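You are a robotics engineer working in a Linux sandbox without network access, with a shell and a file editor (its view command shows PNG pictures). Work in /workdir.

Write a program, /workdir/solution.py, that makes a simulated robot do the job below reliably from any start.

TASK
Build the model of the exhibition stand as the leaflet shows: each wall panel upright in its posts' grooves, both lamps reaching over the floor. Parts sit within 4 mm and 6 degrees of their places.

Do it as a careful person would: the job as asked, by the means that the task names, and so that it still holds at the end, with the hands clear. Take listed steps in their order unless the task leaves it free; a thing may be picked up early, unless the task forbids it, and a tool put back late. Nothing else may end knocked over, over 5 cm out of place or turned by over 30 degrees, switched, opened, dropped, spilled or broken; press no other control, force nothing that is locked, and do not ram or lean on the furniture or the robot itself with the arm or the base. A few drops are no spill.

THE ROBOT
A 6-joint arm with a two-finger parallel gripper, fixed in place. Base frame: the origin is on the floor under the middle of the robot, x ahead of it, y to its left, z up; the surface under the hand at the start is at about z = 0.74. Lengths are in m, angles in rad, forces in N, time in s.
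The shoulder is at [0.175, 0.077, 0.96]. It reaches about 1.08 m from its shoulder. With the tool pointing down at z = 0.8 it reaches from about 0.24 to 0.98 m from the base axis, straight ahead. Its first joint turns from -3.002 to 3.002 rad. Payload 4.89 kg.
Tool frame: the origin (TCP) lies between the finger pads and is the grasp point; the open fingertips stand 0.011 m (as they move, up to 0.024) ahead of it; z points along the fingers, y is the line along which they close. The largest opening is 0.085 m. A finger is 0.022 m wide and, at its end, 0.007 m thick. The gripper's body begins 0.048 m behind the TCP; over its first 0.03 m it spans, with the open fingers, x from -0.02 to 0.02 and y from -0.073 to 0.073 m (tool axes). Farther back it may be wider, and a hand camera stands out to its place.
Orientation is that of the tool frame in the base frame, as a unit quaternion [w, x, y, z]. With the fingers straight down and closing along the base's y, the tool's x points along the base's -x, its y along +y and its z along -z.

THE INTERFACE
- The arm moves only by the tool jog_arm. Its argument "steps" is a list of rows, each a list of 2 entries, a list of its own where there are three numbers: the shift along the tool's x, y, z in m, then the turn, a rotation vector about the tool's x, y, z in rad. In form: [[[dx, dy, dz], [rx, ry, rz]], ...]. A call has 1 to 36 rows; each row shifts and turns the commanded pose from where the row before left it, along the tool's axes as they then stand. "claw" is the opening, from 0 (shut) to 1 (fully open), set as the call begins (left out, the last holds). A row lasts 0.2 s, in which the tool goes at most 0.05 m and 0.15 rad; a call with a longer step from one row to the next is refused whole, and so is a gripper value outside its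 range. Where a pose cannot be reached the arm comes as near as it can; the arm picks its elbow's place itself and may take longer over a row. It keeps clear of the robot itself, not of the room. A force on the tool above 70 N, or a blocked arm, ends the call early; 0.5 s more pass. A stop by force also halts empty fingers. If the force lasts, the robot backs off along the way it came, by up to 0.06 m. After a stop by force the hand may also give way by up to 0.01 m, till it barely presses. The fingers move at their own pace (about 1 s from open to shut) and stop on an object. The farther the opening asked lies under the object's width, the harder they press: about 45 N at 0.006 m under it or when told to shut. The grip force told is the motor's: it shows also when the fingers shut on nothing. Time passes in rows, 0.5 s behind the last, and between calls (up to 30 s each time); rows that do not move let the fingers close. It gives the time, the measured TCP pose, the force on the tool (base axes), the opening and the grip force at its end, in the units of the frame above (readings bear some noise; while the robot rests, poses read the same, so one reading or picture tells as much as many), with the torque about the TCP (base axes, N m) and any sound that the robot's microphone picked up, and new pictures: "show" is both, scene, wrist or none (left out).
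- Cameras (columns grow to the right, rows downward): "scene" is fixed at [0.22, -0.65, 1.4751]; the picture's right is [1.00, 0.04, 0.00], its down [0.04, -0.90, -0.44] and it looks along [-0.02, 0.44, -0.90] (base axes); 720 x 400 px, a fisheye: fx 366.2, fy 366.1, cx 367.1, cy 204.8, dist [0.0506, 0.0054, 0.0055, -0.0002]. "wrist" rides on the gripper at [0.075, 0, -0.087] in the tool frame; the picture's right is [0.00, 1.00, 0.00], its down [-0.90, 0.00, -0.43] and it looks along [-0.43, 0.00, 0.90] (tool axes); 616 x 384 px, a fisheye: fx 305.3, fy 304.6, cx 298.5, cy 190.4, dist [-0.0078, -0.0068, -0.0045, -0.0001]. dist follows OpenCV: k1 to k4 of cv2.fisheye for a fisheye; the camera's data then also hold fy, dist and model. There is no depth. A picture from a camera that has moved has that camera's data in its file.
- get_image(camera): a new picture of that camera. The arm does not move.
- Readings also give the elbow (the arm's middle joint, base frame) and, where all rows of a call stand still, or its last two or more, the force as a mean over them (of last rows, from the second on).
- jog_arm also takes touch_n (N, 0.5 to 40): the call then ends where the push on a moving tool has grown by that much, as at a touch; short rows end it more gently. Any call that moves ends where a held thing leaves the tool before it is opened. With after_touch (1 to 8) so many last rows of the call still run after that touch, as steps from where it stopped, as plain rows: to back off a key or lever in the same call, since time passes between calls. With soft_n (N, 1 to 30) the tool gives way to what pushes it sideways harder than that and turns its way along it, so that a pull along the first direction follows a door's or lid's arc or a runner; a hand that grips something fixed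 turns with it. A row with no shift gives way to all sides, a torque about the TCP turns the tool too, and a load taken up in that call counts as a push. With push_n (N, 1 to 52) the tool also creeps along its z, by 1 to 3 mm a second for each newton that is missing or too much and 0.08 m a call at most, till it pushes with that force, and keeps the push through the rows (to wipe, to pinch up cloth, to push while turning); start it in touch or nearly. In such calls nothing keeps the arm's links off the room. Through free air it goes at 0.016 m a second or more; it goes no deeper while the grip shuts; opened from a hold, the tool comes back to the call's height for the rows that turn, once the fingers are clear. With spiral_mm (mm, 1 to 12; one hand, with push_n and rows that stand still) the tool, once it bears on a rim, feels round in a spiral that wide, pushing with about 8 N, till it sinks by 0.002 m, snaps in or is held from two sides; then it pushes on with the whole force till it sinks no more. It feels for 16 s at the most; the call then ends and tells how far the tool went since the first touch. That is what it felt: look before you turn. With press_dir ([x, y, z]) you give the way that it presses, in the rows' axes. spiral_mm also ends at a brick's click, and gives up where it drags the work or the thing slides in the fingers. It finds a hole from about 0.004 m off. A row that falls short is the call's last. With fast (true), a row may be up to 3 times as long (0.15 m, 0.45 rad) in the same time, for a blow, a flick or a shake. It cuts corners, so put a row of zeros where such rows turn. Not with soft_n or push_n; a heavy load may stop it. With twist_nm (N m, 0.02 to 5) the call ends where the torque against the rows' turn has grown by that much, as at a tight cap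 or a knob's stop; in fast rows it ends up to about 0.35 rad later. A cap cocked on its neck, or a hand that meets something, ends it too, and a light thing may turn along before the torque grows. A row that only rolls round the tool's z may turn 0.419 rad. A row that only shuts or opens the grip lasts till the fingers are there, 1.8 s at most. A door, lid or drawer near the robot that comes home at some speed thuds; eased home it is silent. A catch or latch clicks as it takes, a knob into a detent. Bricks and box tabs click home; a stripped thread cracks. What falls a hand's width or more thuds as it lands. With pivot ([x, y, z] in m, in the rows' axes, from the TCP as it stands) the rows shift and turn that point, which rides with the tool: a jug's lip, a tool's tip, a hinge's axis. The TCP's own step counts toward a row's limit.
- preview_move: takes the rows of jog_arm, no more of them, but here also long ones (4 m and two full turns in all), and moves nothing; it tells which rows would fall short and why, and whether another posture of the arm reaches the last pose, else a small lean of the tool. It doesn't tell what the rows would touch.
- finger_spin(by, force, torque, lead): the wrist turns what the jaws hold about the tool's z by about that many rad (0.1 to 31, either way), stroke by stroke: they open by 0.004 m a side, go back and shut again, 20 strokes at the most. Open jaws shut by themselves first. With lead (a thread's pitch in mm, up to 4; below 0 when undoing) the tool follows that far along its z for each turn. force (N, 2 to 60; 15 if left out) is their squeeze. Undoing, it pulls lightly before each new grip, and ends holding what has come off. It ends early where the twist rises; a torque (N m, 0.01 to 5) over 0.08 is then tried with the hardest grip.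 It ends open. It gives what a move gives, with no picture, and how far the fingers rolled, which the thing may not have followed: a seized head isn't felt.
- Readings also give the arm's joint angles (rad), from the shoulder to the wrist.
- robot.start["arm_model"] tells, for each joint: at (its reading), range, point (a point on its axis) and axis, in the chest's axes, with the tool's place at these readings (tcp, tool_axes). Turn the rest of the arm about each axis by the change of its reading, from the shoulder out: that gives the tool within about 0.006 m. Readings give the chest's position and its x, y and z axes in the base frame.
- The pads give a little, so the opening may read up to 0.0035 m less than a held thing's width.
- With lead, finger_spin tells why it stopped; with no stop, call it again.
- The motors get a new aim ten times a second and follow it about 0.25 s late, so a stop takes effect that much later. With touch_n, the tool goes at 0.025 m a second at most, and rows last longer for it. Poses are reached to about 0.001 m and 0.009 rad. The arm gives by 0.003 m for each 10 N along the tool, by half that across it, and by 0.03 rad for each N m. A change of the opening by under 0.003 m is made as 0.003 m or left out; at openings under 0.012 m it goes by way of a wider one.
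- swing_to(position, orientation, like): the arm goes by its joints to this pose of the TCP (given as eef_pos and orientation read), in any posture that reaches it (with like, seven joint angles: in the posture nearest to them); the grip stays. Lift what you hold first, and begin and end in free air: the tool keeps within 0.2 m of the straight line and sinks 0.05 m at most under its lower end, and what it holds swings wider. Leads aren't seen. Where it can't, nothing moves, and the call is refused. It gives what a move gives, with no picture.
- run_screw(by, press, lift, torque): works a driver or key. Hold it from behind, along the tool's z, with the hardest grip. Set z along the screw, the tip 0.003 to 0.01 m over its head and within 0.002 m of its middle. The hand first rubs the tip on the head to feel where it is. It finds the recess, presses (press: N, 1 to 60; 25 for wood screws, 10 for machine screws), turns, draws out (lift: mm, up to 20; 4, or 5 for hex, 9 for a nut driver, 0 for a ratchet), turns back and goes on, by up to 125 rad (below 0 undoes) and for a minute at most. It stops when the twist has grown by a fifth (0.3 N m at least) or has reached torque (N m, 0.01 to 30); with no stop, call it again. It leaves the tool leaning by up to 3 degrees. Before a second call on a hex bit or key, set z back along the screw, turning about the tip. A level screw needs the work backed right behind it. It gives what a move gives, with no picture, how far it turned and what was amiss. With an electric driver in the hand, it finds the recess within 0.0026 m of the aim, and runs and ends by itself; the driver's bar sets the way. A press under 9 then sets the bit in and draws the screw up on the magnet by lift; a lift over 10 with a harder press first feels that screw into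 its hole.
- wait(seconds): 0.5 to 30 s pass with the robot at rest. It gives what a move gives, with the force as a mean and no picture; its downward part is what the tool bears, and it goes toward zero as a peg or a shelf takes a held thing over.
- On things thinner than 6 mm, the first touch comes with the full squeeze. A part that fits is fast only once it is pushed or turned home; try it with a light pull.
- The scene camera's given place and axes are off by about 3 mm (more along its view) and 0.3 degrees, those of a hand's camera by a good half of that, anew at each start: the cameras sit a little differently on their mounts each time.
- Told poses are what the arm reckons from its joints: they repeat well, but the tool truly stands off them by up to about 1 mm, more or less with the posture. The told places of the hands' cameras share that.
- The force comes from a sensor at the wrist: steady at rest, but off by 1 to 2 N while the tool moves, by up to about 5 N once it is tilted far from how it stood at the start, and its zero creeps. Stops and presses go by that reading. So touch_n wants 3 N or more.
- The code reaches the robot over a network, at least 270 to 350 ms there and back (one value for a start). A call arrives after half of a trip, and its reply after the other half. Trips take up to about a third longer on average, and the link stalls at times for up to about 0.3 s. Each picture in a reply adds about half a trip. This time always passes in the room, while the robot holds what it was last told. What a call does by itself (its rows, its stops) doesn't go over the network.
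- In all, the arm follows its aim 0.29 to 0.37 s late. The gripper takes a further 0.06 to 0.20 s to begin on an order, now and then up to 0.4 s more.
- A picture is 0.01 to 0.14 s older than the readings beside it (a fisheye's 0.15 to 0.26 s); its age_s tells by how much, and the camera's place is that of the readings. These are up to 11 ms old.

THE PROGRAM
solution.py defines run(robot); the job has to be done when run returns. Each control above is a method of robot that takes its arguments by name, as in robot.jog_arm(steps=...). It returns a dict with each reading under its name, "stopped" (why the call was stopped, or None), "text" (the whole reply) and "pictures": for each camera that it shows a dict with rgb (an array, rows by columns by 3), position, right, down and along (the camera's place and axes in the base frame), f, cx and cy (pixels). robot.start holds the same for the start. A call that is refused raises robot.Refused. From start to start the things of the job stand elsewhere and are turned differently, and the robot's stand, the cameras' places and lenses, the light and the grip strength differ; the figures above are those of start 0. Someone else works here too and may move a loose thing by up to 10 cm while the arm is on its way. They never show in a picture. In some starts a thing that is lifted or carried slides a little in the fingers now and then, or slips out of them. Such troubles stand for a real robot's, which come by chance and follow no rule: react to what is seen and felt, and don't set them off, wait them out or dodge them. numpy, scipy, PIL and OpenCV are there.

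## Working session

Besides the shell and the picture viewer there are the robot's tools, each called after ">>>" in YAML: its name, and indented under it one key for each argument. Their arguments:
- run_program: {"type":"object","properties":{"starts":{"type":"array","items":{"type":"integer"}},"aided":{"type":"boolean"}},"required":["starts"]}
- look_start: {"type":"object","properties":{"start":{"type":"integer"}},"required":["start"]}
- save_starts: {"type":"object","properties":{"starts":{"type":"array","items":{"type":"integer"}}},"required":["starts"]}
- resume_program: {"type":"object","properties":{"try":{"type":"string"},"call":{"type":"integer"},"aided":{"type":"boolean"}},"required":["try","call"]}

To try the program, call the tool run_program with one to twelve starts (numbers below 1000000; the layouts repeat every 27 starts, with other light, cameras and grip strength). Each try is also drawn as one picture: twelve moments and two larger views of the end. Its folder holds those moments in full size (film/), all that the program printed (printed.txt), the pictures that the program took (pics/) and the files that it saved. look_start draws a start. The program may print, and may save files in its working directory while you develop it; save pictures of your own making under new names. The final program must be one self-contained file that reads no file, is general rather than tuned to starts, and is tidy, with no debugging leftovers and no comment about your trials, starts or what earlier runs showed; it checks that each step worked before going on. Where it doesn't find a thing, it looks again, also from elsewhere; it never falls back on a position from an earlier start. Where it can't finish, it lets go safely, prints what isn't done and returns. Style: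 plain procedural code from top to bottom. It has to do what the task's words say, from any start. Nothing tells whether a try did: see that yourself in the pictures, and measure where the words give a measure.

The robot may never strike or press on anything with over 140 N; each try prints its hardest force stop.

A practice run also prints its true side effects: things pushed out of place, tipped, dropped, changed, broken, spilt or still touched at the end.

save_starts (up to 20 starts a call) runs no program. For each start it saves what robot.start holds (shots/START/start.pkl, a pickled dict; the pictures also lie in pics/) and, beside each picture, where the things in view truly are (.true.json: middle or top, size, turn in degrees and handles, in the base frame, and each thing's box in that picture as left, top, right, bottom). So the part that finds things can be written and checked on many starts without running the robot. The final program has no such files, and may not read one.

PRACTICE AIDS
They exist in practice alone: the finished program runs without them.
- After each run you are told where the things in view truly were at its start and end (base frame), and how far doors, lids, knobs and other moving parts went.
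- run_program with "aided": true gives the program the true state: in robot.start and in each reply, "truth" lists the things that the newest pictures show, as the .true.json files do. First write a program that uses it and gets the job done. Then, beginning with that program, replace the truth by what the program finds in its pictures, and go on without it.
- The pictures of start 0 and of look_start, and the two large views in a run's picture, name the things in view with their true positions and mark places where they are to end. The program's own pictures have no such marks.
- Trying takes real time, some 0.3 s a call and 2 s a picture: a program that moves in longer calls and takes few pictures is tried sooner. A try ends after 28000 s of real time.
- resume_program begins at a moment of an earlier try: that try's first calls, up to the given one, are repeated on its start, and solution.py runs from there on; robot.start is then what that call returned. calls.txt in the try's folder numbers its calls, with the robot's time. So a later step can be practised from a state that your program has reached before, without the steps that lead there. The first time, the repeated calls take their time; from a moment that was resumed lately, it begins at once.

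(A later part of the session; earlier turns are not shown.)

```bash
cd /workdir/dev; cat src/65_world.py src/70_routes.py src/72_fallen.py; 
```

```text
# ---------------------------------------------------------------- what stands where

@dataclass(eq=False)
class Thing:
    kind: str
    pose: np.ndarray
    seat: np.ndarray = None
    doubtful: bool = False
    home: np.ndarray = None


def outline_boxes(kind, T):
    """Boxes round a thing of this kind and pose."""
    form = SHAPES[kind]
    if kind == "leaflet":
        _, depth, height = np.ptp(form["solids"][0]["corners"], axis=0)
        slanted = T @ turn(X * np.arctan2(height, depth))
        return [bounds((-0.215, 0, -0.05), (0.215, np.hypot(depth, height) + 0.01, 0.006), slanted)]
    if kind in ("lamp", "beam"):
        return [bounds(body["corners"].min(0), body["corners"].max(0), T) for body in form["solids"]]
    return [bounds(form["low"], form["high"], T)]


def scenery(job, *without):
    """The things that can hide something from the camera."""
    return [(SHAPES[thing.kind]["solids"], job.tool @ job.hold if thing is job.held else thing.pose)
            for thing in job.things if thing not in without]


def obstacles_but(job, *without):
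    bench = bounds((-3, -3, job.level - 0.5), (3, 3, job.level))
    return [bench] + [b for thing in job.things if thing not in without for b in outline_boxes(thing.kind, thing.pose)]


def laden_boxes(opening, kind=None, hold=None):
    return hand_boxes(opening) + (outline_boxes(kind, hold) if kind else [])


def settle_parts(job):
    """What is built on the floor goes with it."""
    for thing in job.things:
        if thing.seat is not None:
            thing.pose = job.floor.pose @ thing.seat


def set_floor(job, T):
    job.floor.pose = flat_pose(T[0, 3], T[1, 3], job.level, yaw_of(T))
    settle_parts(job)


def spare(job, kind):
    return [thing for thing in job.things if thing.kind == kind and thing.seat is None]


def open_tasks(job):
    """The empty seats in the leaflet's order.  Within one of its steps the far ones come first."""
    def nearness(task):
        return -bearing_of(job, (job.floor.pose @ task[1])[:3, 3])[0] if job.floor else 0

    taken = [thing.seat[:3, 3] for thing in job.things if thing.seat is not None]
    return [(kind, place) for step in STEPS for kind, place in sorted(step, key=nearness)
            if not any(np.allclose(place[:3, 3], spot) for spot in taken)]


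# ---------------------------------------------------------------- ways through the room

def room(job, poses, boxes, obstacles):
    """The clearance at each of the tool's poses; below 0 also where it is out of reach."""
    joints, reach = joints_for(job.arm, poses)
    return np.where(reach > 0, clearance(job.arm, joints, boxes, obstacles), -1.0)


def joint_span(first, second):
    """About how far the hand goes between two sets of joint angles."""
    return np.linalg.norm((second - first) * (0.8, 0.8, 0.5, 0.35, 0.35, 0.15), axis=-1)


def lifts(job, T, boxes, obstacles):
    """T and poses straight above it to which the way is free."""
    column = [moved(T, Z * height) for height in np.arange(0, 0.255, 0.01)]
    joints, reach = joints_for(job.arm, column)
    free = clearance(job.arm, joints, boxes, obstacles)
    top = np.logical_and.accumulate(((free >= min(free[0] - MM, 4 * MM)) & (reach > 0))[1:]).sum()
    return [column[k] for k in (0, 4, 8, 13, 19) if k < top] + [column[top]]


def clear_test(job, ends, boxes, obstacles, margin):
    """A test for joint moves: they keep the margin, or gain it on leaving an end that has less."""
    at_ends = clearance(job.arm, ends, boxes, obstacles)

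    def is_clear(first, second):
        joints = np.linspace(first, second, int(joint_span(first, second) / 0.01) + 2)
        wanted = np.min([free - MM + 0.08 * joint_span(end, joints) for end, free in zip(ends, at_ends)], axis=0)
        return (clearance(job.arm, joints, boxes, obstacles) >= np.clip(wanted, 2.5 * MM, margin)).all()

    return is_clear


def detour(job, ends, is_clear):
    """Grows trees of clear joint moves from both ends till they meet; gives the corners between, or None."""
    chance = np.random.default_rng(0)
    trees = [[[ends[0]]], [[ends[1]]]]
    for k in range(300):
        grown, other = trees[k % 2], trees[1 - k % 2]
        wish = ends[0] + np.clip(chance.uniform(-0.5, 1.5), 0, 1) * (ends[1] - ends[0])
        wish = wish + chance.normal((0, -0.25, 0.15, 0, 0, 0), (0.15, 0.2, 0.3, 0.35, 0.2, 0.4))
        path = min(grown, key=lambda path: joint_span(path[-1], wish))
        new = path[-1] + (wish - path[-1]) * min(chance.uniform(0.04, 0.3) / joint_span(path[-1], wish), 1)
        joints, reach = joints_for(job.arm, arm_frames(job.arm, new)[3])
        if reach[0] > 0 and np.allclose(joints[0], new, atol=0.01) and is_clear(path[-1], new):
            grown.append(path + [new])
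            meeting = min(other, key=lambda path: joint_span(path[-1], new))
            if is_clear(new, meeting[-1]):
                corners = (path + [new] + meeting[::-1])[::1 - 2 * (k % 2)]
                for j in range(len(corners) - 2, 0, -1):
                    if is_clear(corners[j - 1], corners[j + 1]):
                        del corners[j]
                return list(arm_frames(job.arm, corners)[3][1:-1])
    return None


def route(job, A, B, boxes, obstacles):
    """The corners of a clear way: straight up from A, by the joints, and straight down to B.  Or None."""
    def cost(pair):
        lowest = [min((T @ frame)[2, 3] - np.abs((T @ frame)[2, :3]) @ half for frame, half in boxes) for T in pair]
        too_low = np.maximum(job.level + 0.205 - np.array(lowest), 0).sum()
        return pair[0][2, 3] + pair[1][2, 3] + too_low * min(30 * apart(A, B)[0], 4)

    if joints_for(job.arm, B)[1][0] <= 0:
        return None
    ups, downs = lifts(job, A, boxes, obstacles), lifts(job, B, boxes, obstacles)
    for up, down in sorted(itertools.product(ups, downs), key=cost):
        ends = joints_for(job.arm, [up, down])[0]
        if clear_test(job, ends, boxes, obstacles, 20 * MM)(*ends):
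            return [A, up, down, B]
    ends = joints_for(job.arm, [ups[-1], downs[-1]])[0]
    for margin in (20 * MM, 8 * MM):
        corners = detour(job, ends, clear_test(job, ends, boxes, obstacles, margin))
        if corners is not None:
            return [A, ups[-1], *corners, downs[-1], B]
    return None


def way_to(job, goal, opening=None):
    """The rows of a clear way from here to the goal, with a rest at each corner."""
    if job.held:
        boxes = laden_boxes(job.width, job.held.kind, job.hold)
    else:
        boxes = hand_boxes(job.width) + hand_boxes(opening or job.width)[3:]
    corners = route(job, job.aim, goal, boxes, obstacles_but(job, job.held))
    if corners is None:
        raise Trouble("there is no clear way")
    rows = []
    for k, (A, B) in enumerate(zip(corners, corners[1:])):
        if max(apart(A, B)) > 1e-6:
            upright = k in (0, len(corners) - 2)
            rows += (line(A, B, 0.03) if upright else arc(job.arm, A, B, 0.04 if len(corners) == 4 else 0.025))
            rows += [B] * 2
    return rows[:-2]


def robot_allows(job, poses):
    """Whether the robot's own body leaves room for the arm on the way through these poses."""
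    stations = [job.aim] + poses
    steps = [inverse(A) @ B for A, B in zip(stations, stations[1:])]
    rows = [[step[:3, 3].tolist(), turn_vector(step).tolist()] for step in steps]
    try:
        return "robot's body" not in job.robot.preview_move(steps=rows)["text"]
    except job.robot.Refused:
        return True


# ---------------------------------------------------------------- finding a part that has fallen

ASLANT = (8, 8, 8, 8, 8, 8)


def strange_edges(job, view, without):
    """For twelve directions: how far each pixel lies from an edge of that direction which no known thing explains."""
    channel = np.hypot(*slopes(view)).argmax(2)[..., None]
    across, down = (np.take_along_axis(image, channel, 2)[..., 0] for image in slopes(view))
    edges = cv2.Canny(np.int16(16 * across), np.int16(16 * down), 64, 128, L2gradient=True)
    for thing in (thing for thing in job.things if thing not in without):
        seen = visible_edges(view, SHAPES[thing.kind], thing.pose, scenery(job, thing, *without))
        for ends in project(view, carry(thing.pose, seen[:, :1] + seen[:, 1:2] * [[-8 * MM], [8 * MM]])):
            cv2.line(edges, *np.int32(ends.round()).tolist(), 0, 3)
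    direction = np.arctan2(across, -down) * 12 / np.pi
    return np.array([cv2.distanceTransform(np.uint8((edges == 0) | (abs((direction - k + 6) % 12 - 6) > 1)), cv2.DIST_L2, 3)
                     for k in range(12)])


def edge_merits(view, depth, nearness, points):
    """For many sets of points along edges, each point with a second one just ahead: how near to like edges they lie."""
    pixels, ahead = project(view, points)
    across, down = np.moveaxis(ahead - pixels, -1, 0)
    direction = np.int32(np.arctan2(down, across) * 12 / np.pi + 12.5) % 12
    shown = sample(depth, pixels / 2, cv2.INTER_NEAREST) > np.linalg.norm(points[0] - view["eye"][:3, 3], axis=-1) - 4 * MM
    columns, rows = np.moveaxis(np.int32(pixels + 0.5) * shown[..., None], -1, 0)
    return (nearness[direction, rows, columns] * shown).mean(1)


def tumbled_poses(job, views, form, centre, radius, without):
    """Poses at any slant that lay a shape on strange edges, but not on the leaflet's print.  They are bred from
    random ones, in which the lowest corner lies between the bench and the height of the floor."""
    def merits_of(places, axes):
        lowest = job.level + np.abs(axes[:, 2]) @ (form["high"] - form["low"]) / 2
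        places[:, 2] = np.clip(places[:, 2], lowest, lowest + 0.032)
        points = places[:, None] + probes[:, None] @ axes.transpose(0, 2, 1)
        return sum(edge_merits(*sight, points) for sight in zip(views, depths, nearnesses))

    leaflet = [(SHAPES[thing.kind]["solids"], thing.pose) for thing in spare(job, "leaflet")]
    depths = [depth_map(view, scenery(job, *without)) for view in views]
    depths = [depth * ((depth < depth_map(view, leaflet)) | (depth > 8)) for view, depth in zip(views, depths)]
    distances = [strange_edges(job, view, without) for view in views]
    edges = job.chance.permutation(form["edges"])[:40]
    probes = np.array([edges[:, 0], edges[:, 0] + 0.1 * MM * edges[:, 1]]) - middle_of(form)
    spots = job.bench.spots[np.linalg.norm((job.bench.spots - centre)[:, :2], axis=1) < radius]
    places = job.chance.choice(spots, int(3e5 * radius) // 5000 * 5000) if len(spots) else np.tile(centre, (5000, 1))
    places = places + job.chance.uniform(-0.006, 0.006, places.shape) + np.outer(job.chance.uniform(0, 0.12, len(places)), Z)
    axes = Rotation.from_quat(job.chance.normal(size=(len(places), 4))).as_matrix()
    for count, size in zip(np.geomspace(2000, 50, 20).astype(int), np.geomspace(1, 0.12, 20)):
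        nearnesses = [near - 0.7 * near.mean(0) for near in (np.exp(-far / (14 * float(size))) for far in distances)]
        merits = np.concatenate([merits_of(places[k:k + 5000], axes[k:k + 5000]) for k in range(0, len(places), 5000)])
        places, axes, merits = (values[np.argsort(-merits)[:count]] for values in (places, axes, merits))
        for _ in range(6000 // count):
            shifted = places + job.chance.normal(0, 0.012 * size, places.shape)
            turned = Rotation.from_rotvec(job.chance.normal(0, 0.2 * size, places.shape)).as_matrix() @ axes
            new = merits_of(shifted, turned)
            better = new > merits
            places[better], axes[better], merits[better] = shifted[better], turned[better], new[better]
    return [pose(*pair) @ pose(-middle_of(form)) for pair in zip(places, axes)]


def rate_fallen(views, form, T, others):
    """Like judge, but colours are less sure in a part that has fallen, and one that hardly shows counts for little."""
    T, agreement, count = fit(views, form, T, ASLANT, others, pose(carry(T, middle_of(form))), (6, 4, 2.5, 1.5))
    shown = min(count / (0.5 * len(form["edges"])), 1)
    return 0 if overlaps(form, T, others) else agreement * (shown ** 2 * colour_match(views, form, T, others)) ** 0.25, T
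```

```bash
cd /workdir/dev; cat src/75_survey.py src/80_grasps.py
```

```text
# ---------------------------------------------------------------- looking round

PANELS = [kind for kind in PARTS if kind.endswith("panel")]
SURE, FAINT = 0.55, 0.33
LOOSE = ["beam", "counter", "tower", "table", "plinth", "lamp", "lamp"]


def look_from(job, goals, count=99):
    """Pictures from the first of these poses to which there is a way."""
    views = []
    for goal in goals:
        if len(views) < count:
            try:
                views.append(snap(job, way_to(job, goal, FULL_OPENING), **({} if job.held else {"claw": 1})))
            except Trouble:
                continue
    return views


def look_at(job, point, distance, count):
    """Pictures of a point from several sides."""
    goals = []
    for side, tilt in ((0, 0.1), (1.2, 0.1), (-1.2, 0.1), (0, 0.55), (0.6, 0.55), (-0.6, 0.55), (0, -0.3), (0, 0.9)):
        T = upright_tool((0, 0, 0), bearing_of(job, point)[1] + side, tilt)
        T = moved(T, point - carry(T @ job.mount, Z * distance))
        if room(job, [T], hand_boxes(FULL_OPENING), obstacles_but(job))[0] > 20 * MM:
            goals.append(T)
    return look_from(job, goals, count)


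def look_over_bench(job, turned=0.0):
    """Two rows of pictures across the bench, on both sides of the floor."""
    radius, bearing = bearing_of(job, job.floor.pose[:3, 3])
    far = np.clip(radius + 0.07, 0.62, 0.79)
    stations = [(radius - 0.17, bearing + side / radius, 1.15) for side in (-0.33, 0, 0.33)]
    stations += [(far, bearing + side / far, 1.09) for side in (0.44, 0.22, 0, -0.22, -0.44)]
    return look_from(job, [upright_tool(polar(job, r, b, z), b + turned) for r, b, z in stations])


def best_in(job, views, kind, centre, radius, without=(), rest=np.eye(4)):
    """The rating and the pose of the best match for a kind of thing on the bench round a centre."""
    if not views:
        return 0, None
    quarters = {"lamp": (0, 1, 2, 3), "floor": (0, 2), "leaflet": (0, 2), "panel rack": (0, 1), "counter": (0, 1)}
    return search(views, SHAPES[kind], rest, np.r_[centre[:2], job.level], radius, scenery(job, *without),
                  quarters.get(kind, (0,)) if rest[2, 2] > 0.9 else (0, 1, 2, 3))


def best_anyhow(job, views, kind, centre, radius, without):
    """Like best_in, but a part may also lie on its side, on the floor, or at any slant."""
    best = best_in(job, views, kind, centre, radius, without)
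    if best[0] > GOOD or kind not in PARTS or not views:
        return best
    form, others = SHAPES[kind], scenery(job, *without)
    poses = tumbled_poses(job, views, form, centre, radius, without) + ([best[1]] if best[0] else [])
    best = best_of(rate_fallen(views, form, T, others) for T in poses)
    pivot = middle_of(shape(form["solids"][:1])) if kind == "lamp" else middle_of(form)
    changes = [turned_about(pivot, vector) for vector in Rotation.create_group("O").as_rotvec()]
    best = best_of(rate_fallen(views, form, best[1] @ change, others) for change in changes)
    for shift in itertools.product((4 * MM, -4 * MM, 8 * MM, -8 * MM), (X, Y, Z)):
        best = best_of([best, rate_fallen(views, form, best[1] @ pose(np.multiply(*shift)), others)])
    return best


def find_floor(job):
    """Looks ahead and to both sides till the floor shows."""
    bearing = bearing_of(job, job.tool[:3, 3])[1]
    glide(job, line(job.aim, moved(job.aim, Z * max(1.15 - job.aim[2, 3], 0))), claw=1)
    for side, radius in itertools.product((0, 0.7, -0.7, 1.4, -1.4, 2.1, -2.1), (0.5, 0.62)):
        for view in look_from(job, [upright_tool(polar(job, radius, bearing + side, 1.2), bearing + side, 0.1)]):
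            view["gain"] = bench_gain(view["rgb"])
            rating, T = best_in(job, [view], "floor", carry(view["eye"], Z * 0.55), 0.6)
            if rating > 0.35:
                job.floor = Thing("floor", T)
                job.things.append(job.floor)
                return
    raise Trouble("the floor is not to be seen")


def calibration_views(job):
    """Close pictures of the floor with the hand turned and tilted in several ways."""
    middle = job.floor.pose[:3, 3] * (1, 1, 0) + Z * (job.level + 0.23)
    goals = []
    for side, tilt, back in ((0, 0, 0.05), (0, 0.45, 0.12), (1.57, 0, 0.04), (1.57, -0.5, -0.12),
                             (-1.57, 0, 0.04), (-1.57, -0.5, -0.12), (2.7, 0, 0.04)):
        heading = bearing_of(job, middle)[1] + side
        goals.append(upright_tool(middle - back * turn(Z * heading)[:3, 0], heading, tilt))
    return look_from(job, goals)


def confirm(job, thing, views, *without):
    """Fits a thing where it is believed to be; gives the share of its edges that agree, and its pose.
    A panel leans to either side in its rack, so it is fitted from several leans."""
    form, others, T = SHAPES[thing.kind], scenery(job, thing, *without), thing.pose
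    if thing.kind in PANELS and rack_round(job, T):
        slot = flat_pose(*carry(T, Z * 0.012), yaw_of(T))
        found = [fit(views, form, slot @ turn(X * lean * DEG) @ pose(-Z * 0.012), (2, 1, 1, 1, 0.3, 1), others, slot,
                     (6, 3, 1.5)) for lean in range(-4, 5)]
        T, agreement, _ = max(found, key=lambda f: f[1] * np.sqrt(colour_match(views, form, f[0], others) + 0.02))
    else:
        lean = 0.1 if thing.seat is None and thing.kind in LOOSE and T[2, 2] > 0.999 else 0.7
        T, agreement, _ = fit(views, form, T, (3, 3, 1, lean, lean, 6), others, None, (10, 6, 3, 1.5))
    return agreement, T


def note_posts(job, views, rack):
    """Notes the posts' rack with the posts in its holes; gives how well they show."""
    posts = [Thing("post", rack @ seat(x, y, 4)) for x, y in SLOTS["post rack"]]
    job.things += [Thing("post rack", rack), *posts]
    return np.mean([confirm(job, post, views)[0] for post in posts])


def note_panels(job, views, rack):
    """Notes the panels' rack with the panels in the slots where their colours show; gives how well they show."""
    panels = [Thing("white panel", rack @ seat(x, y, 4)) for x, y in SLOTS["panel rack"]]
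    job.things += [Thing("panel rack", rack), *panels]
    match = {(panel, kind): colour_match(views, SHAPES[kind], panel.pose, scenery(job, panel))
             for panel in panels for kind in PANELS}
    order = max(itertools.permutations(PANELS), key=lambda kinds: sum(match[pair] for pair in zip(panels, kinds)))
    for panel, kind in zip(panels, order):
        panel.kind, panel.home = kind, panel.pose
    agreements = []
    for panel in panels:
        agreement, panel.pose = confirm(job, panel, views)
        agreements.append(agreement)
    return np.mean(agreements)


def note_rack(job, views, kind):
    """Notes a rack with all that stands in it; gives how well that shows.
    Its holes repeat, so it is also tried one hole further to each side."""
    form, fill, shifts = {"post rack": ("filled post rack", note_posts, (50 * X, 50 * Y)),
                          "panel rack": ("panel rack", note_panels, (60 * Y,))}[kind]
    rating, found = best_in(job, views, form, job.floor.pose[:3, 3], 0.65)
    if not rating:
        return 0
    racks = [found] + [judge(views, SHAPES[form], found @ pose(way * shift * MM), UPRIGHT, scenery(job))[1]
                       for shift in shifts for way in (1, -1)]
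    known, rated = job.things, []
    for rack in racks:
        job.things = list(known)
        rated.append((fill(job, views, rack), job.things))
    shown, job.things = best_of(rated)
    return shown


def note(job, views, kind, least):
    """Adds a thing of this kind to what is known, if the views show one well enough."""
    known = list(job.things)
    if kind.endswith("rack"):
        shown = note_rack(job, views, kind) > least + 0.2
    else:
        rating, T = best_in(job, views, kind, job.floor.pose[:3, 3], 0.65)
        job.things.append(Thing(kind, T))
        shown = rating > least + 0.12 * (kind == "leaflet")
    if not shown:
        job.things = known


def map_bench(job, views):
    """Notes where the bench is: where the views show a colour as warm as round the floor, or a thing stands."""
    grid = square_grid(job.floor.pose[:3, 3], 4 * MM, 160)
    total, count = 0, 1e-6
    for view in views:
        pixels, distance = project(view, grid), np.linalg.norm(grid - view["eye"][:3, 3], axis=-1)
        shown = sample(depth_map(view, scenery(job)), pixels / 2, cv2.INTER_NEAREST) > distance
        total, count = total + shown[..., None] * sample(view["rgb"], pixels) * job.gain, count + shown
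    light, red, blue = np.moveaxis(tones(total / count[..., None]), -1, 0)
    near = (np.linalg.norm(grid - job.floor.pose[:3, 3], axis=-1) < 0.22) & (count > 0.5)
    bench = (red - blue > np.median((red - blue)[near]) - 0.07) & (light > np.median(light[near]) - 0.3)
    for thing in job.things:
        footprint = (carry(thing.pose, SHAPES[thing.kind]["corners"]) - grid[0, 0])[:, :2] / (4 * MM)
        bench = cv2.fillConvexPoly(np.uint8(bench), cv2.convexHull(np.int32(footprint.round())), 1)
    bench = cv2.erode(np.uint8(binary_fill_holes(cv2.medianBlur(bench, 7))), np.ones((7, 7)), borderValue=0)
    job.bench = SimpleNamespace(mask=bench, corner=grid[0, 0], spots=grid[::3, ::3][bench[::3, ::3] > 0])


def on_bench(job, kind, poses):
    """For each pose, whether such a thing would stand wholly on the bench."""
    corners = np.array([carry(T, SHAPES[kind]["corners"]) for T in poses])
    return sample(job.bench.mask, (corners - job.bench.corner)[..., :2] / (4 * MM), cv2.INTER_NEAREST).all(1)


def missing(job):
    kinds = ["leaflet", "post rack", "panel rack"] + LOOSE
    for thing in job.things:
        if thing.kind in kinds:
            kinds.remove(thing.kind)
    return kinds


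def note_missing(job, views):
    """Searches the views for all that has not been found yet, then further views taken with the hand turned."""
    for turned, least in ((0, 0.33), (1.2, 0.29), (-1.2, 0.24)):
        more = look_over_bench(job, turned) if turned and missing(job) else []
        for kind in missing(job):
            note(job, views + more, kind, least)


def survey(job):
    """Finds the floor, sets the camera's mount right on it, and notes all else on the bench."""
    find_floor(job)
    views = look_over_bench(job)
    if not views:
        raise Trouble("the arm does not get over the bench")
    job.gain = slate_gain(views, job.floor.pose)
    for view in views:
        view["gain"] = job.gain
    rating, T = best_in(job, views, "floor", job.floor.pose[:3, 3], 0.15, [job.floor])
    if rating > 0.25:
        set_floor(job, T)
    floor, correction = calibrate(views + calibration_views(job), job.floor.pose)
    job.mount, job.level = job.mount @ correction, floor[2, 3]
    set_floor(job, floor)
    note_missing(job, views)
    map_bench(job, views)


def sits_at(part, T):
    """Whether a pose that was seen bears out the part's seat."""
    corners = SHAPES[part.kind]["corners"]
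    raised = (carry(T, corners) - carry(part.pose, corners))[:, 2]
    return np.abs(raised).max() < 4 * MM and np.linalg.norm((T - part.pose)[:2, 3]) < 3.5 * MM


def find_again(job, thing):
    """Looks for a thing from several sides: at its place, near that place, then all over the bench."""
    thing.doubtful = True
    gone = [thing] + [part for part in job.things if thing is job.floor and part.seat is not None]
    middle = carry(thing.pose, middle_of(SHAPES[thing.kind]))
    views = look_at(job, middle, 0.35, 3)
    agreement, T = confirm(job, thing, views, *gone) if views else (0, None)
    if agreement < SURE:
        rating, found = best_anyhow(job, views, thing.kind, middle, 0.2, gone)
        if max(rating, agreement) < FAINT:
            views = look_over_bench(job, job.chance.uniform(-1, 1))
            rating, found = best_anyhow(job, views, thing.kind, job.floor.pose[:3, 3], 0.65, gone)
        if max(rating, agreement) < FAINT:
            raise Trouble(f"the {thing.kind} is not to be seen")
        if rating > max(0.85 * agreement, FAINT):
            T = found
    if thing.kind == "post":
        flipped = T @ turned_about(middle_of(SHAPES["post"]), X * np.pi)
        T = max(T, flipped, key=lambda U: 2 * U[2, 2] + bearing_of(job, U[:3, 3])[0])
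    if thing.seat is not None and not sits_at(thing, T):
        thing.seat = None
    thing.pose, thing.doubtful = T, False
    set_floor(job, job.floor.pose)


# ---------------------------------------------------------------- choosing a grasp

HARD = 5
BACK_OFF = 0.05
HOVER = 0.009
CAMERA_PLACE = (0.075, 0, -0.087)
TILTS = (0, 5, 10, 15, 20, 25, 30, 37, 45, 52, 60, -5, -10, -15, -22, -30, -45)


def is_upright(T):
    return T[2, 2] > 0.98


def pinches_of(kind, fallen):
    """Poses of the fingertips on a part, each with its width there, how far they bite and how awkward it is.
    A fallen part is taken from all round; a beam also by top and underside, and a narrow panel by its edges."""
    how = PARTS[kind]
    headings, tilts, grips = max(how.turns, 4), TILTS, how.grips
    if fallen:
        tilts = range(-180, 180, 15)
        grips = [(x, z, bite) for bite in (9, 5, 2) for x, z in dict.fromkeys(grip[:2] for grip in grips)]
    for k, tilt, (rank, (x, z, bite)) in itertools.product(range(headings), tilts, enumerate(grips)):
        if how.widths[k % 2] and not (k % 2 and x):
            tips = seat(x, 0, z) @ upright_tool((0, 0, 0), 2 * np.pi * k / headings, tilt * DEG) @ pose(Z * bite * MM)
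            yield tips, how.widths[k % 2] * MM, bite, (tilt / 25 if tilt >= 0 else 0.5 - tilt / 15) + 0.25 * rank
    if fallen and kind == "beam":
        for x, roll, tilt in itertools.product((-60, 60, 0), (90, -90), tilts):
            tips = seat(x, 0, 11) @ turn(X * roll * DEG) @ upright_tool((0, 0, 0), 0, tilt * DEG) @ pose(Z * MM)
            yield tips, 22 * MM, 6, 0
    if fallen and kind in PANELS and kind != "purple panel":
        for z, heading, tilt in itertools.product((110, 90, 65), (90, -90), (35, 45, 55, 70, 88, -55, -70, -88)):
            corner = pose(np.array([11 * np.sign(tilt), 0, -3]) * MM)
            yield seat(0, 0, z, heading) @ upright_tool((0, 0, 0), 0, tilt * DEG) @ corner, 83 * MM, 3, -z / 100


@functools.lru_cache(maxsize=None)
def grasps_of(kind, fallen):
    """Ways to hold a part, as tool poses in the part's frame, the handiest first.  Any for a fallen one is hard.
    Jaws that come askew turn a small part square as they shut, or else span it by its corners."""
    found = []
    for tips, width, bite, penalty in pinches_of(kind, fallen):
        tool = tips @ pose(-Z * fingertip_ahead(width))
        frames, halves = map(np.array, zip(*(hand_boxes if kind == "lamp" else body_boxes)(width + 8 * MM)))
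        if gaps(tool @ frames, halves, outline_boxes(kind, np.eye(4))).min() < (1.5 if kind == "lamp" else 4) * MM:
            continue
        aside, _, ahead = carry(inverse(tool), -Z * 0.02) - CAMERA_PLACE
        blind = (abs(carry(tool, CAMERA_PLACE)[0]) < PARTS[kind].end) + 2 * (aside > 0.15 * ahead)
        penalty += 2.5 * blind + (width > 0.06) + 3 * (bite < 6)
        penalty = HARD + penalty / 2 if fallen else penalty
        for gap, skew, extra in ((9, 0, 0), (4, 0, 0.8), (4, 20, 4), (4, -20, 4)):
            span = width * (1 + abs(skew) / 72)
            if skew == 0 or (kind in ("tower", "plinth", "lamp") and bite > 6 and not fallen):
                found.append(SimpleNamespace(tool=tool, taking=turn(Z * skew * DEG) @ tool, width=width, span=span,
                                             opening=min(span + 2 * gap * MM, FULL_OPENING), penalty=penalty + extra))
    return sorted(found, key=lambda grasp: grasp.penalty)


def strain(job, poses, boxes, obstacles):
    """Nothing where the poses leave room and reach to spare, and infinite where they leave none."""
    joints, reach = joints_for(job.arm, poses)
    gap = clearance(job.arm, joints, boxes, obstacles).min() if reach.min() > 0 else -1
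    if gap < 1.5 * MM or np.ptp(joints[:, 5]) > 1:
        return np.inf
    return 3 * max(1 - gap / (7 * MM), 0) + np.interp(reach.min(), (0, 0.01, 0.04), (3.5, 1.5, 0))


def backed_off(tool, distance=BACK_OFF):
    return tool @ pose(-Z * distance)


def rack_round(job, T):
    """The rack in which a part with this pose stands, or None."""
    racks = (thing for thing in job.things if thing.kind in SLOTS and is_upright(T))
    return next((rack for rack in racks if inside(SHAPES[rack.kind]["solids"], carry(inverse(rack.pose), [T[:3, 3]]))), None)


def depth_in_rack(job, T):
    rack = rack_round(job, T)
    return job.level + SHAPES[rack.kind]["high"][2] - T[2, 3] if rack else 0


def way_out(job, part):
    """The shift that takes a part out of its seat or rack, or off the bench."""
    over_floor = (np.abs(carry(inverse(job.floor.pose), part.pose[:3, 3])) < SHAPES["floor"]["high"])[:2].all()
    depth = PARTS[part.kind].depth if over_floor else depth_in_rack(job, part.pose)
    return part.pose[:3, 2] * (depth + 0.01) if is_upright(part.pose) else Z * 0.02


def hand_strain(job, grasp, tool, shift, obstacles):
    """The strain of coming to this tool pose with the hand open, and of leaving by the shift with it shut."""
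    if tool[2, 2] > 0.1:
        return np.inf
    coming = [backed_off(tool, d) for d in np.linspace(0, BACK_OFF, 4)]
    leaving = [moved(tool, shift * share) for share in np.linspace(0, 1, 4)]
    first = strain(job, leaving, hand_boxes(grasp.width), obstacles)
    return first if first == np.inf else max(first, strain(job, coming, hand_boxes(grasp.opening), obstacles))


def ranked_plans(job, parts, goal, depth):
    """Plans to bring one of the parts to the goal, which lies so deep, from the easiest on.
    A grasp that is askew serves only to stand a part on the bench."""
    kind, waiting = parts[0].kind, []
    count = PARTS[kind].turns
    spins = [turn(Z * 2 * np.pi * k / count) for k in range(count if is_upright(goal) else 1)]
    around = {part: (obstacles_but(job, part), way_out(job, part)) for part in parts}
    at_goal, strains = obstacles_but(job, *parts), {}
    fallen = not any(is_upright(part.pose) for part in parts)
    for grasp in (grasp for grasp in grasps_of(kind, fallen) if depth == 0 or grasp.span == grasp.width):
        while waiting and waiting[0].cost <= grasp.penalty + 0.3:
            yield waiting.pop(0)
        for part, (obstacles, shift) in around.items():
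            taking = hand_strain(job, grasp, part.pose @ grasp.taking, shift, obstacles)
            taking += 2 * sum(np.less(apart(part.pose @ grasp.taking, T), (0.04, 0.3)).all() for T in job.bad_grasps)
            for spin in spins if taking < np.inf else []:
                tool = goal @ spin @ grasp.tool
                key = (tool.round(5) + 0.0).tobytes(), grasp.opening
                if key not in strains:
                    strains[key] = hand_strain(job, grasp, tool, Z * (depth + HOVER), at_goal)
                rolls = joints_for(job.arm, [part.pose @ grasp.taking, tool])[0][:, 5]
                cost = grasp.penalty + taking + strains[key] + 0.1 * np.abs(rolls).sum()
                if cost < np.inf:
                    waiting.append(SimpleNamespace(part=part, grasp=grasp, spin=spin, cost=cost))
        waiting.sort(key=lambda plan: plan.cost)
    yield from waiting


def choose_plan(job, parts, goal, depth):
    """The easiest plan for which there is a clear way, or None."""
    for plan in itertools.islice(ranked_plans(job, parts, goal, depth), 25):
        part, grasp = plan.part, plan.grasp
        take = part.pose @ grasp.taking
        over = moved(goal @ plan.spin @ grasp.tool, Z * (depth + HOVER))
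        boxes = laden_boxes(grasp.width, part.kind, inverse(grasp.tool))
        if (route(job, job.aim, backed_off(take), hand_boxes(grasp.opening), obstacles_but(job))
                and route(job, moved(take, way_out(job, part)), over, boxes, obstacles_but(job, part))
                and robot_allows(job, arc(job.arm, job.aim, backed_off(take), 0.15) + [take])):
            return plan
    return None
```

```bash
cd /workdir/dev; cat src/85_handle.py
```

```text
# ---------------------------------------------------------------- taking a part

def claw_for(opening):
    return float(np.clip(opening / FULL_OPENING, 0, 1))


def feel(job, goal, force, step, **options):
    """Goes straight to the goal and stops at a touch.  Tells whether it arrived."""
    return jog(job, line(job.aim, goal, step), touch_n=force, **options)


def approach(job, part, grasp):
    """Brings the open fingers before the part and makes sure that it is still there.
    One picture tells little of a post's distance, so that is left as its rack gives it."""
    for least in (SURE, 0.35):
        view = snap(job, way_to(job, backed_off(part.pose @ grasp.taking), grasp.opening), claw=claw_for(grasp.opening))
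        agreement, T = confirm(job, part, [view])
        if part.kind == "post" and rack_round(job, part.pose):
            T = moved(part.pose, job.tool[:3, 1] * ((T - part.pose)[:3, 3] @ job.tool[:3, 1]))
        if agreement > least:
            part.pose = T
            return
        was, middle = part.pose, middle_of(SHAPES[part.kind])
        find_again(job, part)
        if np.abs(carry(was, middle) - carry(part.pose, middle)).max() > 3 * MM:
            break
        part.pose = was
    raise Trouble(f"the {part.kind} was not where it had been")


def take(job, plan):
    """Grasps the plan's part and lifts it out.  For a panel's edges the fingertips feel on down to what it lies on."""
    part, grasp = plan.part, plan.grasp
    approach(job, part, grasp)
    target = part.pose @ grasp.taking
    job.bad_grasps.append(target)
    glide(job, line(job.aim, backed_off(target, BACK_OFF - 0.005)))
    part.doubtful = True
    if not feel(job, target, 5, 4 * MM):
        glide(job, line(job.aim, backed_off(target), 0.01))
        raise Trouble(f"the fingers met something on their way to the {part.kind}")
    settle_aim(job)
    if grasp.width > 0.08:
        feel(job, backed_off(job.aim, -9 * MM), 4, MM)
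    jog(job, [job.aim], claw=0)
    play = min(6 * MM if part.kind == "counter" else 2.5 * MM, grasp.width / 2)
    if not grasp.width - play < job.width < grasp.span + play:
        jog(job, [job.aim], claw=claw_for(grasp.opening))
        glide(job, line(job.aim, backed_off(target), 0.01))
        raise Trouble(f"the fingers did not get the {part.kind}")
    offset = inverse(target) @ job.tool
    job.held, job.grasp, part.doubtful = part, grasp, False
    tool = grasp.taking if job.width > (grasp.width + grasp.span) / 2 else grasp.tool
    job.hold = job.first_hold = inverse(tool @ pose(offset[:3, 3] * (1, 0, 1)) @ turn(turn_vector(offset) * Y))
    glide(job, line(job.aim, moved(job.aim, way_out(job, part)), 0.008))


# ---------------------------------------------------------------- measuring a held part and its seat

def likely_slides(view, form, T, pinch, others, swing, farthest):
    """Poses that a held shape may have come to by sliding, mostly downwards, and turning between the pads.
    Each has its merit: how many of the shape's edges it lays on edges of the picture."""
    points, leverage, _, _ = edge_offsets(view, visible_edges(view, form, T, others), T, 1)
    telling = 1 - (unit(leverage) @ pinch[:3, 1]) ** 2
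    chosen = np.argsort(-telling * np.random.default_rng(0).uniform(0.5, 1, len(points)))[:60]
    across = unit(project(view, points[chosen] + 1e-5 * unit(leverage[chosen])) - project(view, points[chosen]))
    down, angles = unit(-pinch[2, :3] * (1, 0, 1)), np.arange(-12, 12.1, 0.4)
    turned = np.array([carry(turn(Y * angle * DEG) @ inverse(pinch), points[chosen]) for angle in angles])
    found = []
    for band in np.arange(-4.8, farthest, 2.4):
        drop, side = np.transpose(list(itertools.product(band + np.array([-0.8, 0, 0.8]), np.arange(-4.8, 4.9, 0.8))))
        shifts = (np.outer(drop, down) + np.outer(side, np.cross(Y, down))) * MM
        pixels = project(view, carry(pinch, turned[:, None] + shifts[:, None]))
        slope = sum(sample(image, pixels) * across[:, k, None] for k, image in enumerate(slopes(view)))
        merit = np.minimum(np.linalg.norm(slope, axis=-1) / 10, 1) @ unit(telling[chosen] + 0.1) ** 2
        merit -= 0.01 / swing * abs(angles[:, None]) + 0.04 * abs(side) + np.interp(drop, (-6, 0, 4, 40), (0.2, 0, 0.085, 0.14))
        j, k = np.unravel_index(merit.argmax(), merit.shape)
        found.append((merit[j, k], twisted(pinch, np.r_[shifts[k], Y * angles[j] * DEG]) @ T))
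    return sorted(found, key=lambda pair: -pair[0])[:6]


def measure_hold(job, view, former, farthest):
    """Measures how the held part sits between the fingers, if it may have slid so many mm from a former hold.
    Long parts swing there more readily than others; one that is held by a thin rim may also tip across the jaws."""
    form, pinch = SHAPES[job.held.kind], job.tool @ pose(Z * (fingertip_ahead(job.width) - 0.008))
    others, swing = scenery(job, job.held), 0.7 if PARTS[job.held.kind].end else 0.25
    T = fit([view], form, job.tool @ former, (0.3, 0.6, 0.3, 0.2, 0.1, 0.2), others, pinch)[0]
    fits = [(merit, *fit([view], form, slid, (1, 0.3, 1, 0.1, swing, 0.1), others, pinch, (2.5, 1.5, 1.5)))
            for merit, slid in likely_slides(view, form, T, pinch, others, swing, farthest)]
    _, T, agreement, _ = max(fits, key=lambda found: found[0] + found[2] / 2)
    tipped, better, _ = fit([view], form, T, (1, 0.5, 1, 3, 3, 0.1), others, pinch, (8, 6, 4, 2.5, 1.5))
    job.hold = inverse(job.tool) @ (tipped if better > agreement + 0.15 else T)
    return agreement


def lengthwise_slide(job, view):
    """How far the held beam has slid along its length, or 0 if its measured hold explains the picture as well.
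    Where neither of its ends shows, this is the middle of the stretch that is possible."""
    def merit(hold):
        _, agreement, count = fit([view], SHAPES["beam"], job.tool @ hold, (2, 0.6, 1, 0.2, 0.5, 0.2),
                                  scenery(job, job.held), job.tool, (6, 3, 1.5))
        return agreement * count

    slides = np.arange(-0.1, 0.101, 0.004)
    merits = np.array([merit(job.first_hold @ pose(X * slide)) for slide in slides])
    return 0 if merit(job.hold) >= 0.85 * merits.max() else slides[merits >= 0.9 * merits.max()].mean()


def measure_floor(job, view, place):
    """Sets the floor's pose right for the neighbourhood of a seat; False if the picture does not bear it out."""
    set_floor(job, job.floor.pose)
    fits = [fit([view], SHAPES["floor"], job.floor.pose, (2, 2, 1, 0.1, 0.1, 0.5), scenery(job, job.floor),
                pose((job.floor.pose @ place)[:3, 3]), reaches) for reaches in ((2.5, 1.5, 1.5), (8, 4, 2.5, 1.5))]
    floor, agreement, _ = max(fits, key=lambda found: found[1])
    if agreement > 0.5:
        job.floor.pose = floor
        settle_parts(job)
    return agreement > 0.5


def measure_seat(job, view, kind, place):
    """Where a seat lies in this picture, going by the tops of the posts that are to bear the part."""
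    goal, top = job.floor.pose @ place, SHAPES["post"]["high"] * Z
    shifts = []
    for post in job.things:
        if post.kind == "post" and post.seat is not None and place[2, 3] > (FLOOR_TOP - 1) * MM:
            along, across, _ = np.abs((inverse(place) @ post.seat)[:3, 3])
            if along < SHAPES[kind]["high"][0] + 8 * MM and across < 8 * MM:
                T = fit([view], SHAPES["post"], post.pose, (0.6, 0.6, 0.3, 0.2, 0.2, 1), scenery(job, post),
                        post.pose @ pose(top), (2.5, 1.5))[0]
                shifts.append(carry(T, top) - carry(post.pose, top))
    return moved(goal, np.mean(shifts or [Z], axis=0) * (1, 1, 0))


def measure_slot(job, view, goal):
    """Where the rack's slot lies in this picture, if the goal is in one."""
    rack = rack_round(job, goal)
    if not rack:
        return goal
    within = inverse(rack.pose) @ goal
    x, y = min(SLOTS[rack.kind], key=lambda at: np.linalg.norm(within[:2, 3] / MM - at))
    T = fit([view], SHAPES[rack.kind], rack.pose, (2, 2, 0.5, 0.1, 0.1, 0.5), scenery(job, rack), pose(goal[:3, 3]))[0]
    return T @ seat(x, y, 4, 90 * round(yaw_of(within) / DEG / 90))


# ---------------------------------------------------------------- putting a part in

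def steer(job, wanted):
    """Brings the held part's underside to the wanted pose.  The arm moves by whole millimetres and
    half degrees, so a slight lean has to make up the fractions."""
    leans = list(itertools.product((0, -1, 1), (0, -1, 1), [0])) if PARTS[job.held.kind].end == 0 else [(0, 0, 0)]
    glide(job, line(job.aim, wanted @ inverse(job.hold), 0.008))
    expected = job.tool
    for _ in range(3):
        part = job.tool @ job.hold
        twist = turn_vector(wanted @ inverse(part)) / (0.5 * DEG)
        options = []
        for lean in leans:
            step = turned_about(job.tool[:3, 3], (twist.round() + lean) * 0.5 * DEG)
            miss = (wanted - step @ part)[:3, 3] / MM
            options.append((np.linalg.norm((miss - miss.round())[:2]) + 0.06 * np.abs(lean).sum(),
                            moved(step, miss.round() * MM)))
        left, step = min(options, key=lambda pair: pair[0])
        if np.linalg.norm((wanted - part)[:2, 3]) / MM < max(left + 0.15, 0.3) and abs(twist[2]) < 0.7:
            break
        aim = step @ between(expected, job.tool, 0.5) @ inverse(expected) @ job.aim
        expected = step @ job.tool
        jog(job, [aim])


def height_over(job, goal):
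    """How far the held part's underside lies over the goal, at its lowest and at its highest."""
    corners = SHAPES[job.held.kind]["corners"]
    wanted = carry(goal, corners)[:, 2]
    heights = (carry(job.tool @ job.hold, corners)[:, 2] - wanted)[wanted < wanted.min() + 2 * MM]
    return heights.min(), heights.max()


def lowest_seat(kind):
    """How far under its goal a part may still be seated.  One that sits on posts can also pass beside them."""
    return -6 * MM if kind in ("lamp", "beam") else -20 * MM


def poke(job, goal, depth):
    """Lowers the held part straight down; True if it comes to sit at the goal.  A panel that catches on
    a post turns between the fingers before that can be felt, so its entry is checked in a picture."""
    def lower_to(height, force, step):
        return feel(job, moved(job.aim, Z * (height - height_over(job, goal)[1])), force, step)

    if depth > 0.015 and not lower_to(depth - 4 * MM, 4, MM):
        return False
    if job.held.kind in PANELS:
        measure_hold(job, snap(job), job.hold, 3)
        if height_over(job, goal)[1] > depth - 2 * MM:
            return False
    if depth > 0.015:
        lower_to(4 * MM, 7, 3 * MM)
    if lower_to(lowest_seat(job.held.kind), 5 if depth < 0.008 else 8, MM):
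        return False
    if job.held.kind == "post" and 2.5 * MM < height_over(job, goal)[1] < depth - 4 * MM:
        lower_to(-6 * MM, 18, MM)
    return np.mean(height_over(job, goal)) < np.clip(depth / 4, 2.5 * MM, 5 * MM)


def comes_free(job, rise, unloaded):
    """Draws the held part up bit by bit; False as soon as it sticks."""
    for T in line(job.aim, moved(job.aim, Z * rise), 2 * MM):
        jog(job, [T])
        if job.reply["contact_force"][2] < unloaded - 4.5:
            return False
    return True


def try_to_seat(job, goal, depth, attempt):
    """One try at the goal, aimed a little differently each time.  After a miss the part is lifted clear again,
    unless it has wedged in its seat: then it is pushed on, and slides home once it is let go."""
    dither = np.r_[job.chance.normal(0, min(0.12 * attempt, 0.7) * MM, 2), 0]
    if not feel(job, moved(goal, Z * (depth + HOVER)) @ inverse(job.hold), 5, 4 * MM):
        glide(job, [moved(job.aim, Z * HOVER)])
        return False
    steer(job, moved(goal, Z * (depth + 3 * MM) + dither))
    start, unloaded = job.aim[2, 3], job.reply["contact_force"][2]
    if poke(job, goal, depth):
        return True
    entered = lowest_seat(job.held.kind) + 2 * MM < height_over(job, goal)[1] < depth - 4 * MM
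    if entered and not (depth > 0.015 and comes_free(job, start - job.aim[2, 3], unloaded)):
        feel(job, moved(job.aim, -Z * (height_over(job, goal)[1] + 6 * MM)), 25, MM)
        return True
    rise = max(start - job.aim[2, 3], depth - height_over(job, goal)[0]) + HOVER + 0.02 * PARTS[job.held.kind].end
    glide(job, line(job.aim, moved(job.aim, Z * rise), 0.008))
    return False


def sighting_pose(job, goal, depth):
    """A tool pose just over the goal, and if there is room, so far aside that the part leaves it in view."""
    over = moved(goal, Z * depth) @ inverse(job.hold)
    boxes, obstacles = laden_boxes(job.width, job.held.kind, job.hold), obstacles_but(job, job.held)
    aside = job.chance.choice((-1, 1)) * job.chance.uniform(0.015, 0.02) * (depth > 0.008)
    for side, height in ((aside, 0.02), (-aside, 0.02), (aside, HOVER), (-aside, HOVER), (0, 0.02), (0, HOVER)):
        T = moved(over, Z * height + side * over[:3, 1])
        if room(job, [T, moved(over, Z * height)], boxes, obstacles).min() > 4 * MM:
            break
    return T


def hover(job, goal, depth):
    """Brings the held part close over the goal, measures its hold there and gives the picture.
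    A part that has slid hangs lower, so the last of the way is felt."""
    sight = sighting_pose(job, goal, depth)
    if apart(job.aim, sight)[0] > 0.05:
        above = lifts(job, sight, laden_boxes(job.width, job.held.kind, job.hold), obstacles_but(job, job.held))
        glide(job, way_to(job, above[min(1, len(above) - 1)]))
    view = snap(job, [] if feel(job, sight, 5, 4 * MM) else [moved(job.aim, Z * 0.012)])
    measure_hold(job, view, job.first_hold, 45)
    slide = lengthwise_slide(job, view) if job.held.kind == "beam" else 0
    if abs(slide) > 3 * MM:
        job.hold = job.first_hold = job.first_hold @ pose(X * slide)
        raise Trouble("the beam has slid along between the fingers")
    return view


def put_in(job, place):
    """Carries the held part to its seat and works it in."""
    kind, depth = job.held.kind, PARTS[job.held.kind].depth
    for attempt in range(14):
        view = hover(job, job.floor.pose @ place, depth)
        if not measure_floor(job, view, place):
            find_again(job, job.floor)
        elif try_to_seat(job, measure_seat(job, view, kind, place), depth, attempt):
            return
    raise Trouble(f"the {kind} does not go in")


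def let_go(job):
    """Opens the fingers a little and draws them off the part; gives a picture of it."""
    job.held.doubtful, job.held = True, None
    jog(job, [job.aim], claw=claw_for(job.grasp.opening))
    return snap(job, line(job.aim, backed_off(job.aim), 0.01))


def set_down(job, goal):
    """Stands the held part on the bench, or back in its rack, and lets go."""
    part, depth = job.held, depth_in_rack(job, goal)
    for attempt in range(20 if depth else 2):
        if try_to_seat(job, measure_slot(job, hover(job, goal, depth), goal), depth, attempt):
            break
    else:
        feel(job, moved(job.aim, -Z * 0.05), 4, 2 * MM)
    part.pose, part.seat = goal, None
    agreement, T = confirm(job, part, [let_go(job)])
    if agreement > SURE:
        part.pose, part.doubtful = T, False


def build_in(job, plan, place):
    """Takes a part, puts it on its seat and checks it.  It stays doubtful unless the picture shows it there;
    the beam always does, for the picture shows only one of its ends."""
    part = plan.part
    take(job, plan)
    put_in(job, place @ plan.spin)
    job.bad_grasps.pop()
    part.seat = place @ plan.spin
    settle_parts(job)
    view = let_go(job)
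    measure_floor(job, view, part.seat)
    agreement, T = confirm(job, part, [view])
    part.doubtful = agreement < SURE or not sits_at(part, T) or part.kind == "beam"


def free_hand(job):
    """After a failed step: a part that is still held goes back to where it came from.
    One that has slipped out is looked for first under the hand: where it came from, on a seat or on the bench."""
    part, here = job.held, job.tool @ job.hold
    if has_hold(job):
        set_down(job, part.pose)
        return
    if np.linalg.norm((here - part.pose)[:2, 3]) > 5 * MM:
        part.pose = flat_pose(*here[:2, 3], job.level, yaw_of(here))
    for kind, place in open_tasks(job):
        if kind == part.kind and np.linalg.norm((job.floor.pose @ place - here)[:2, 3]) < 5 * MM:
            part.seat = place
    settle_parts(job)
    part.doubtful, job.held = True, None
```

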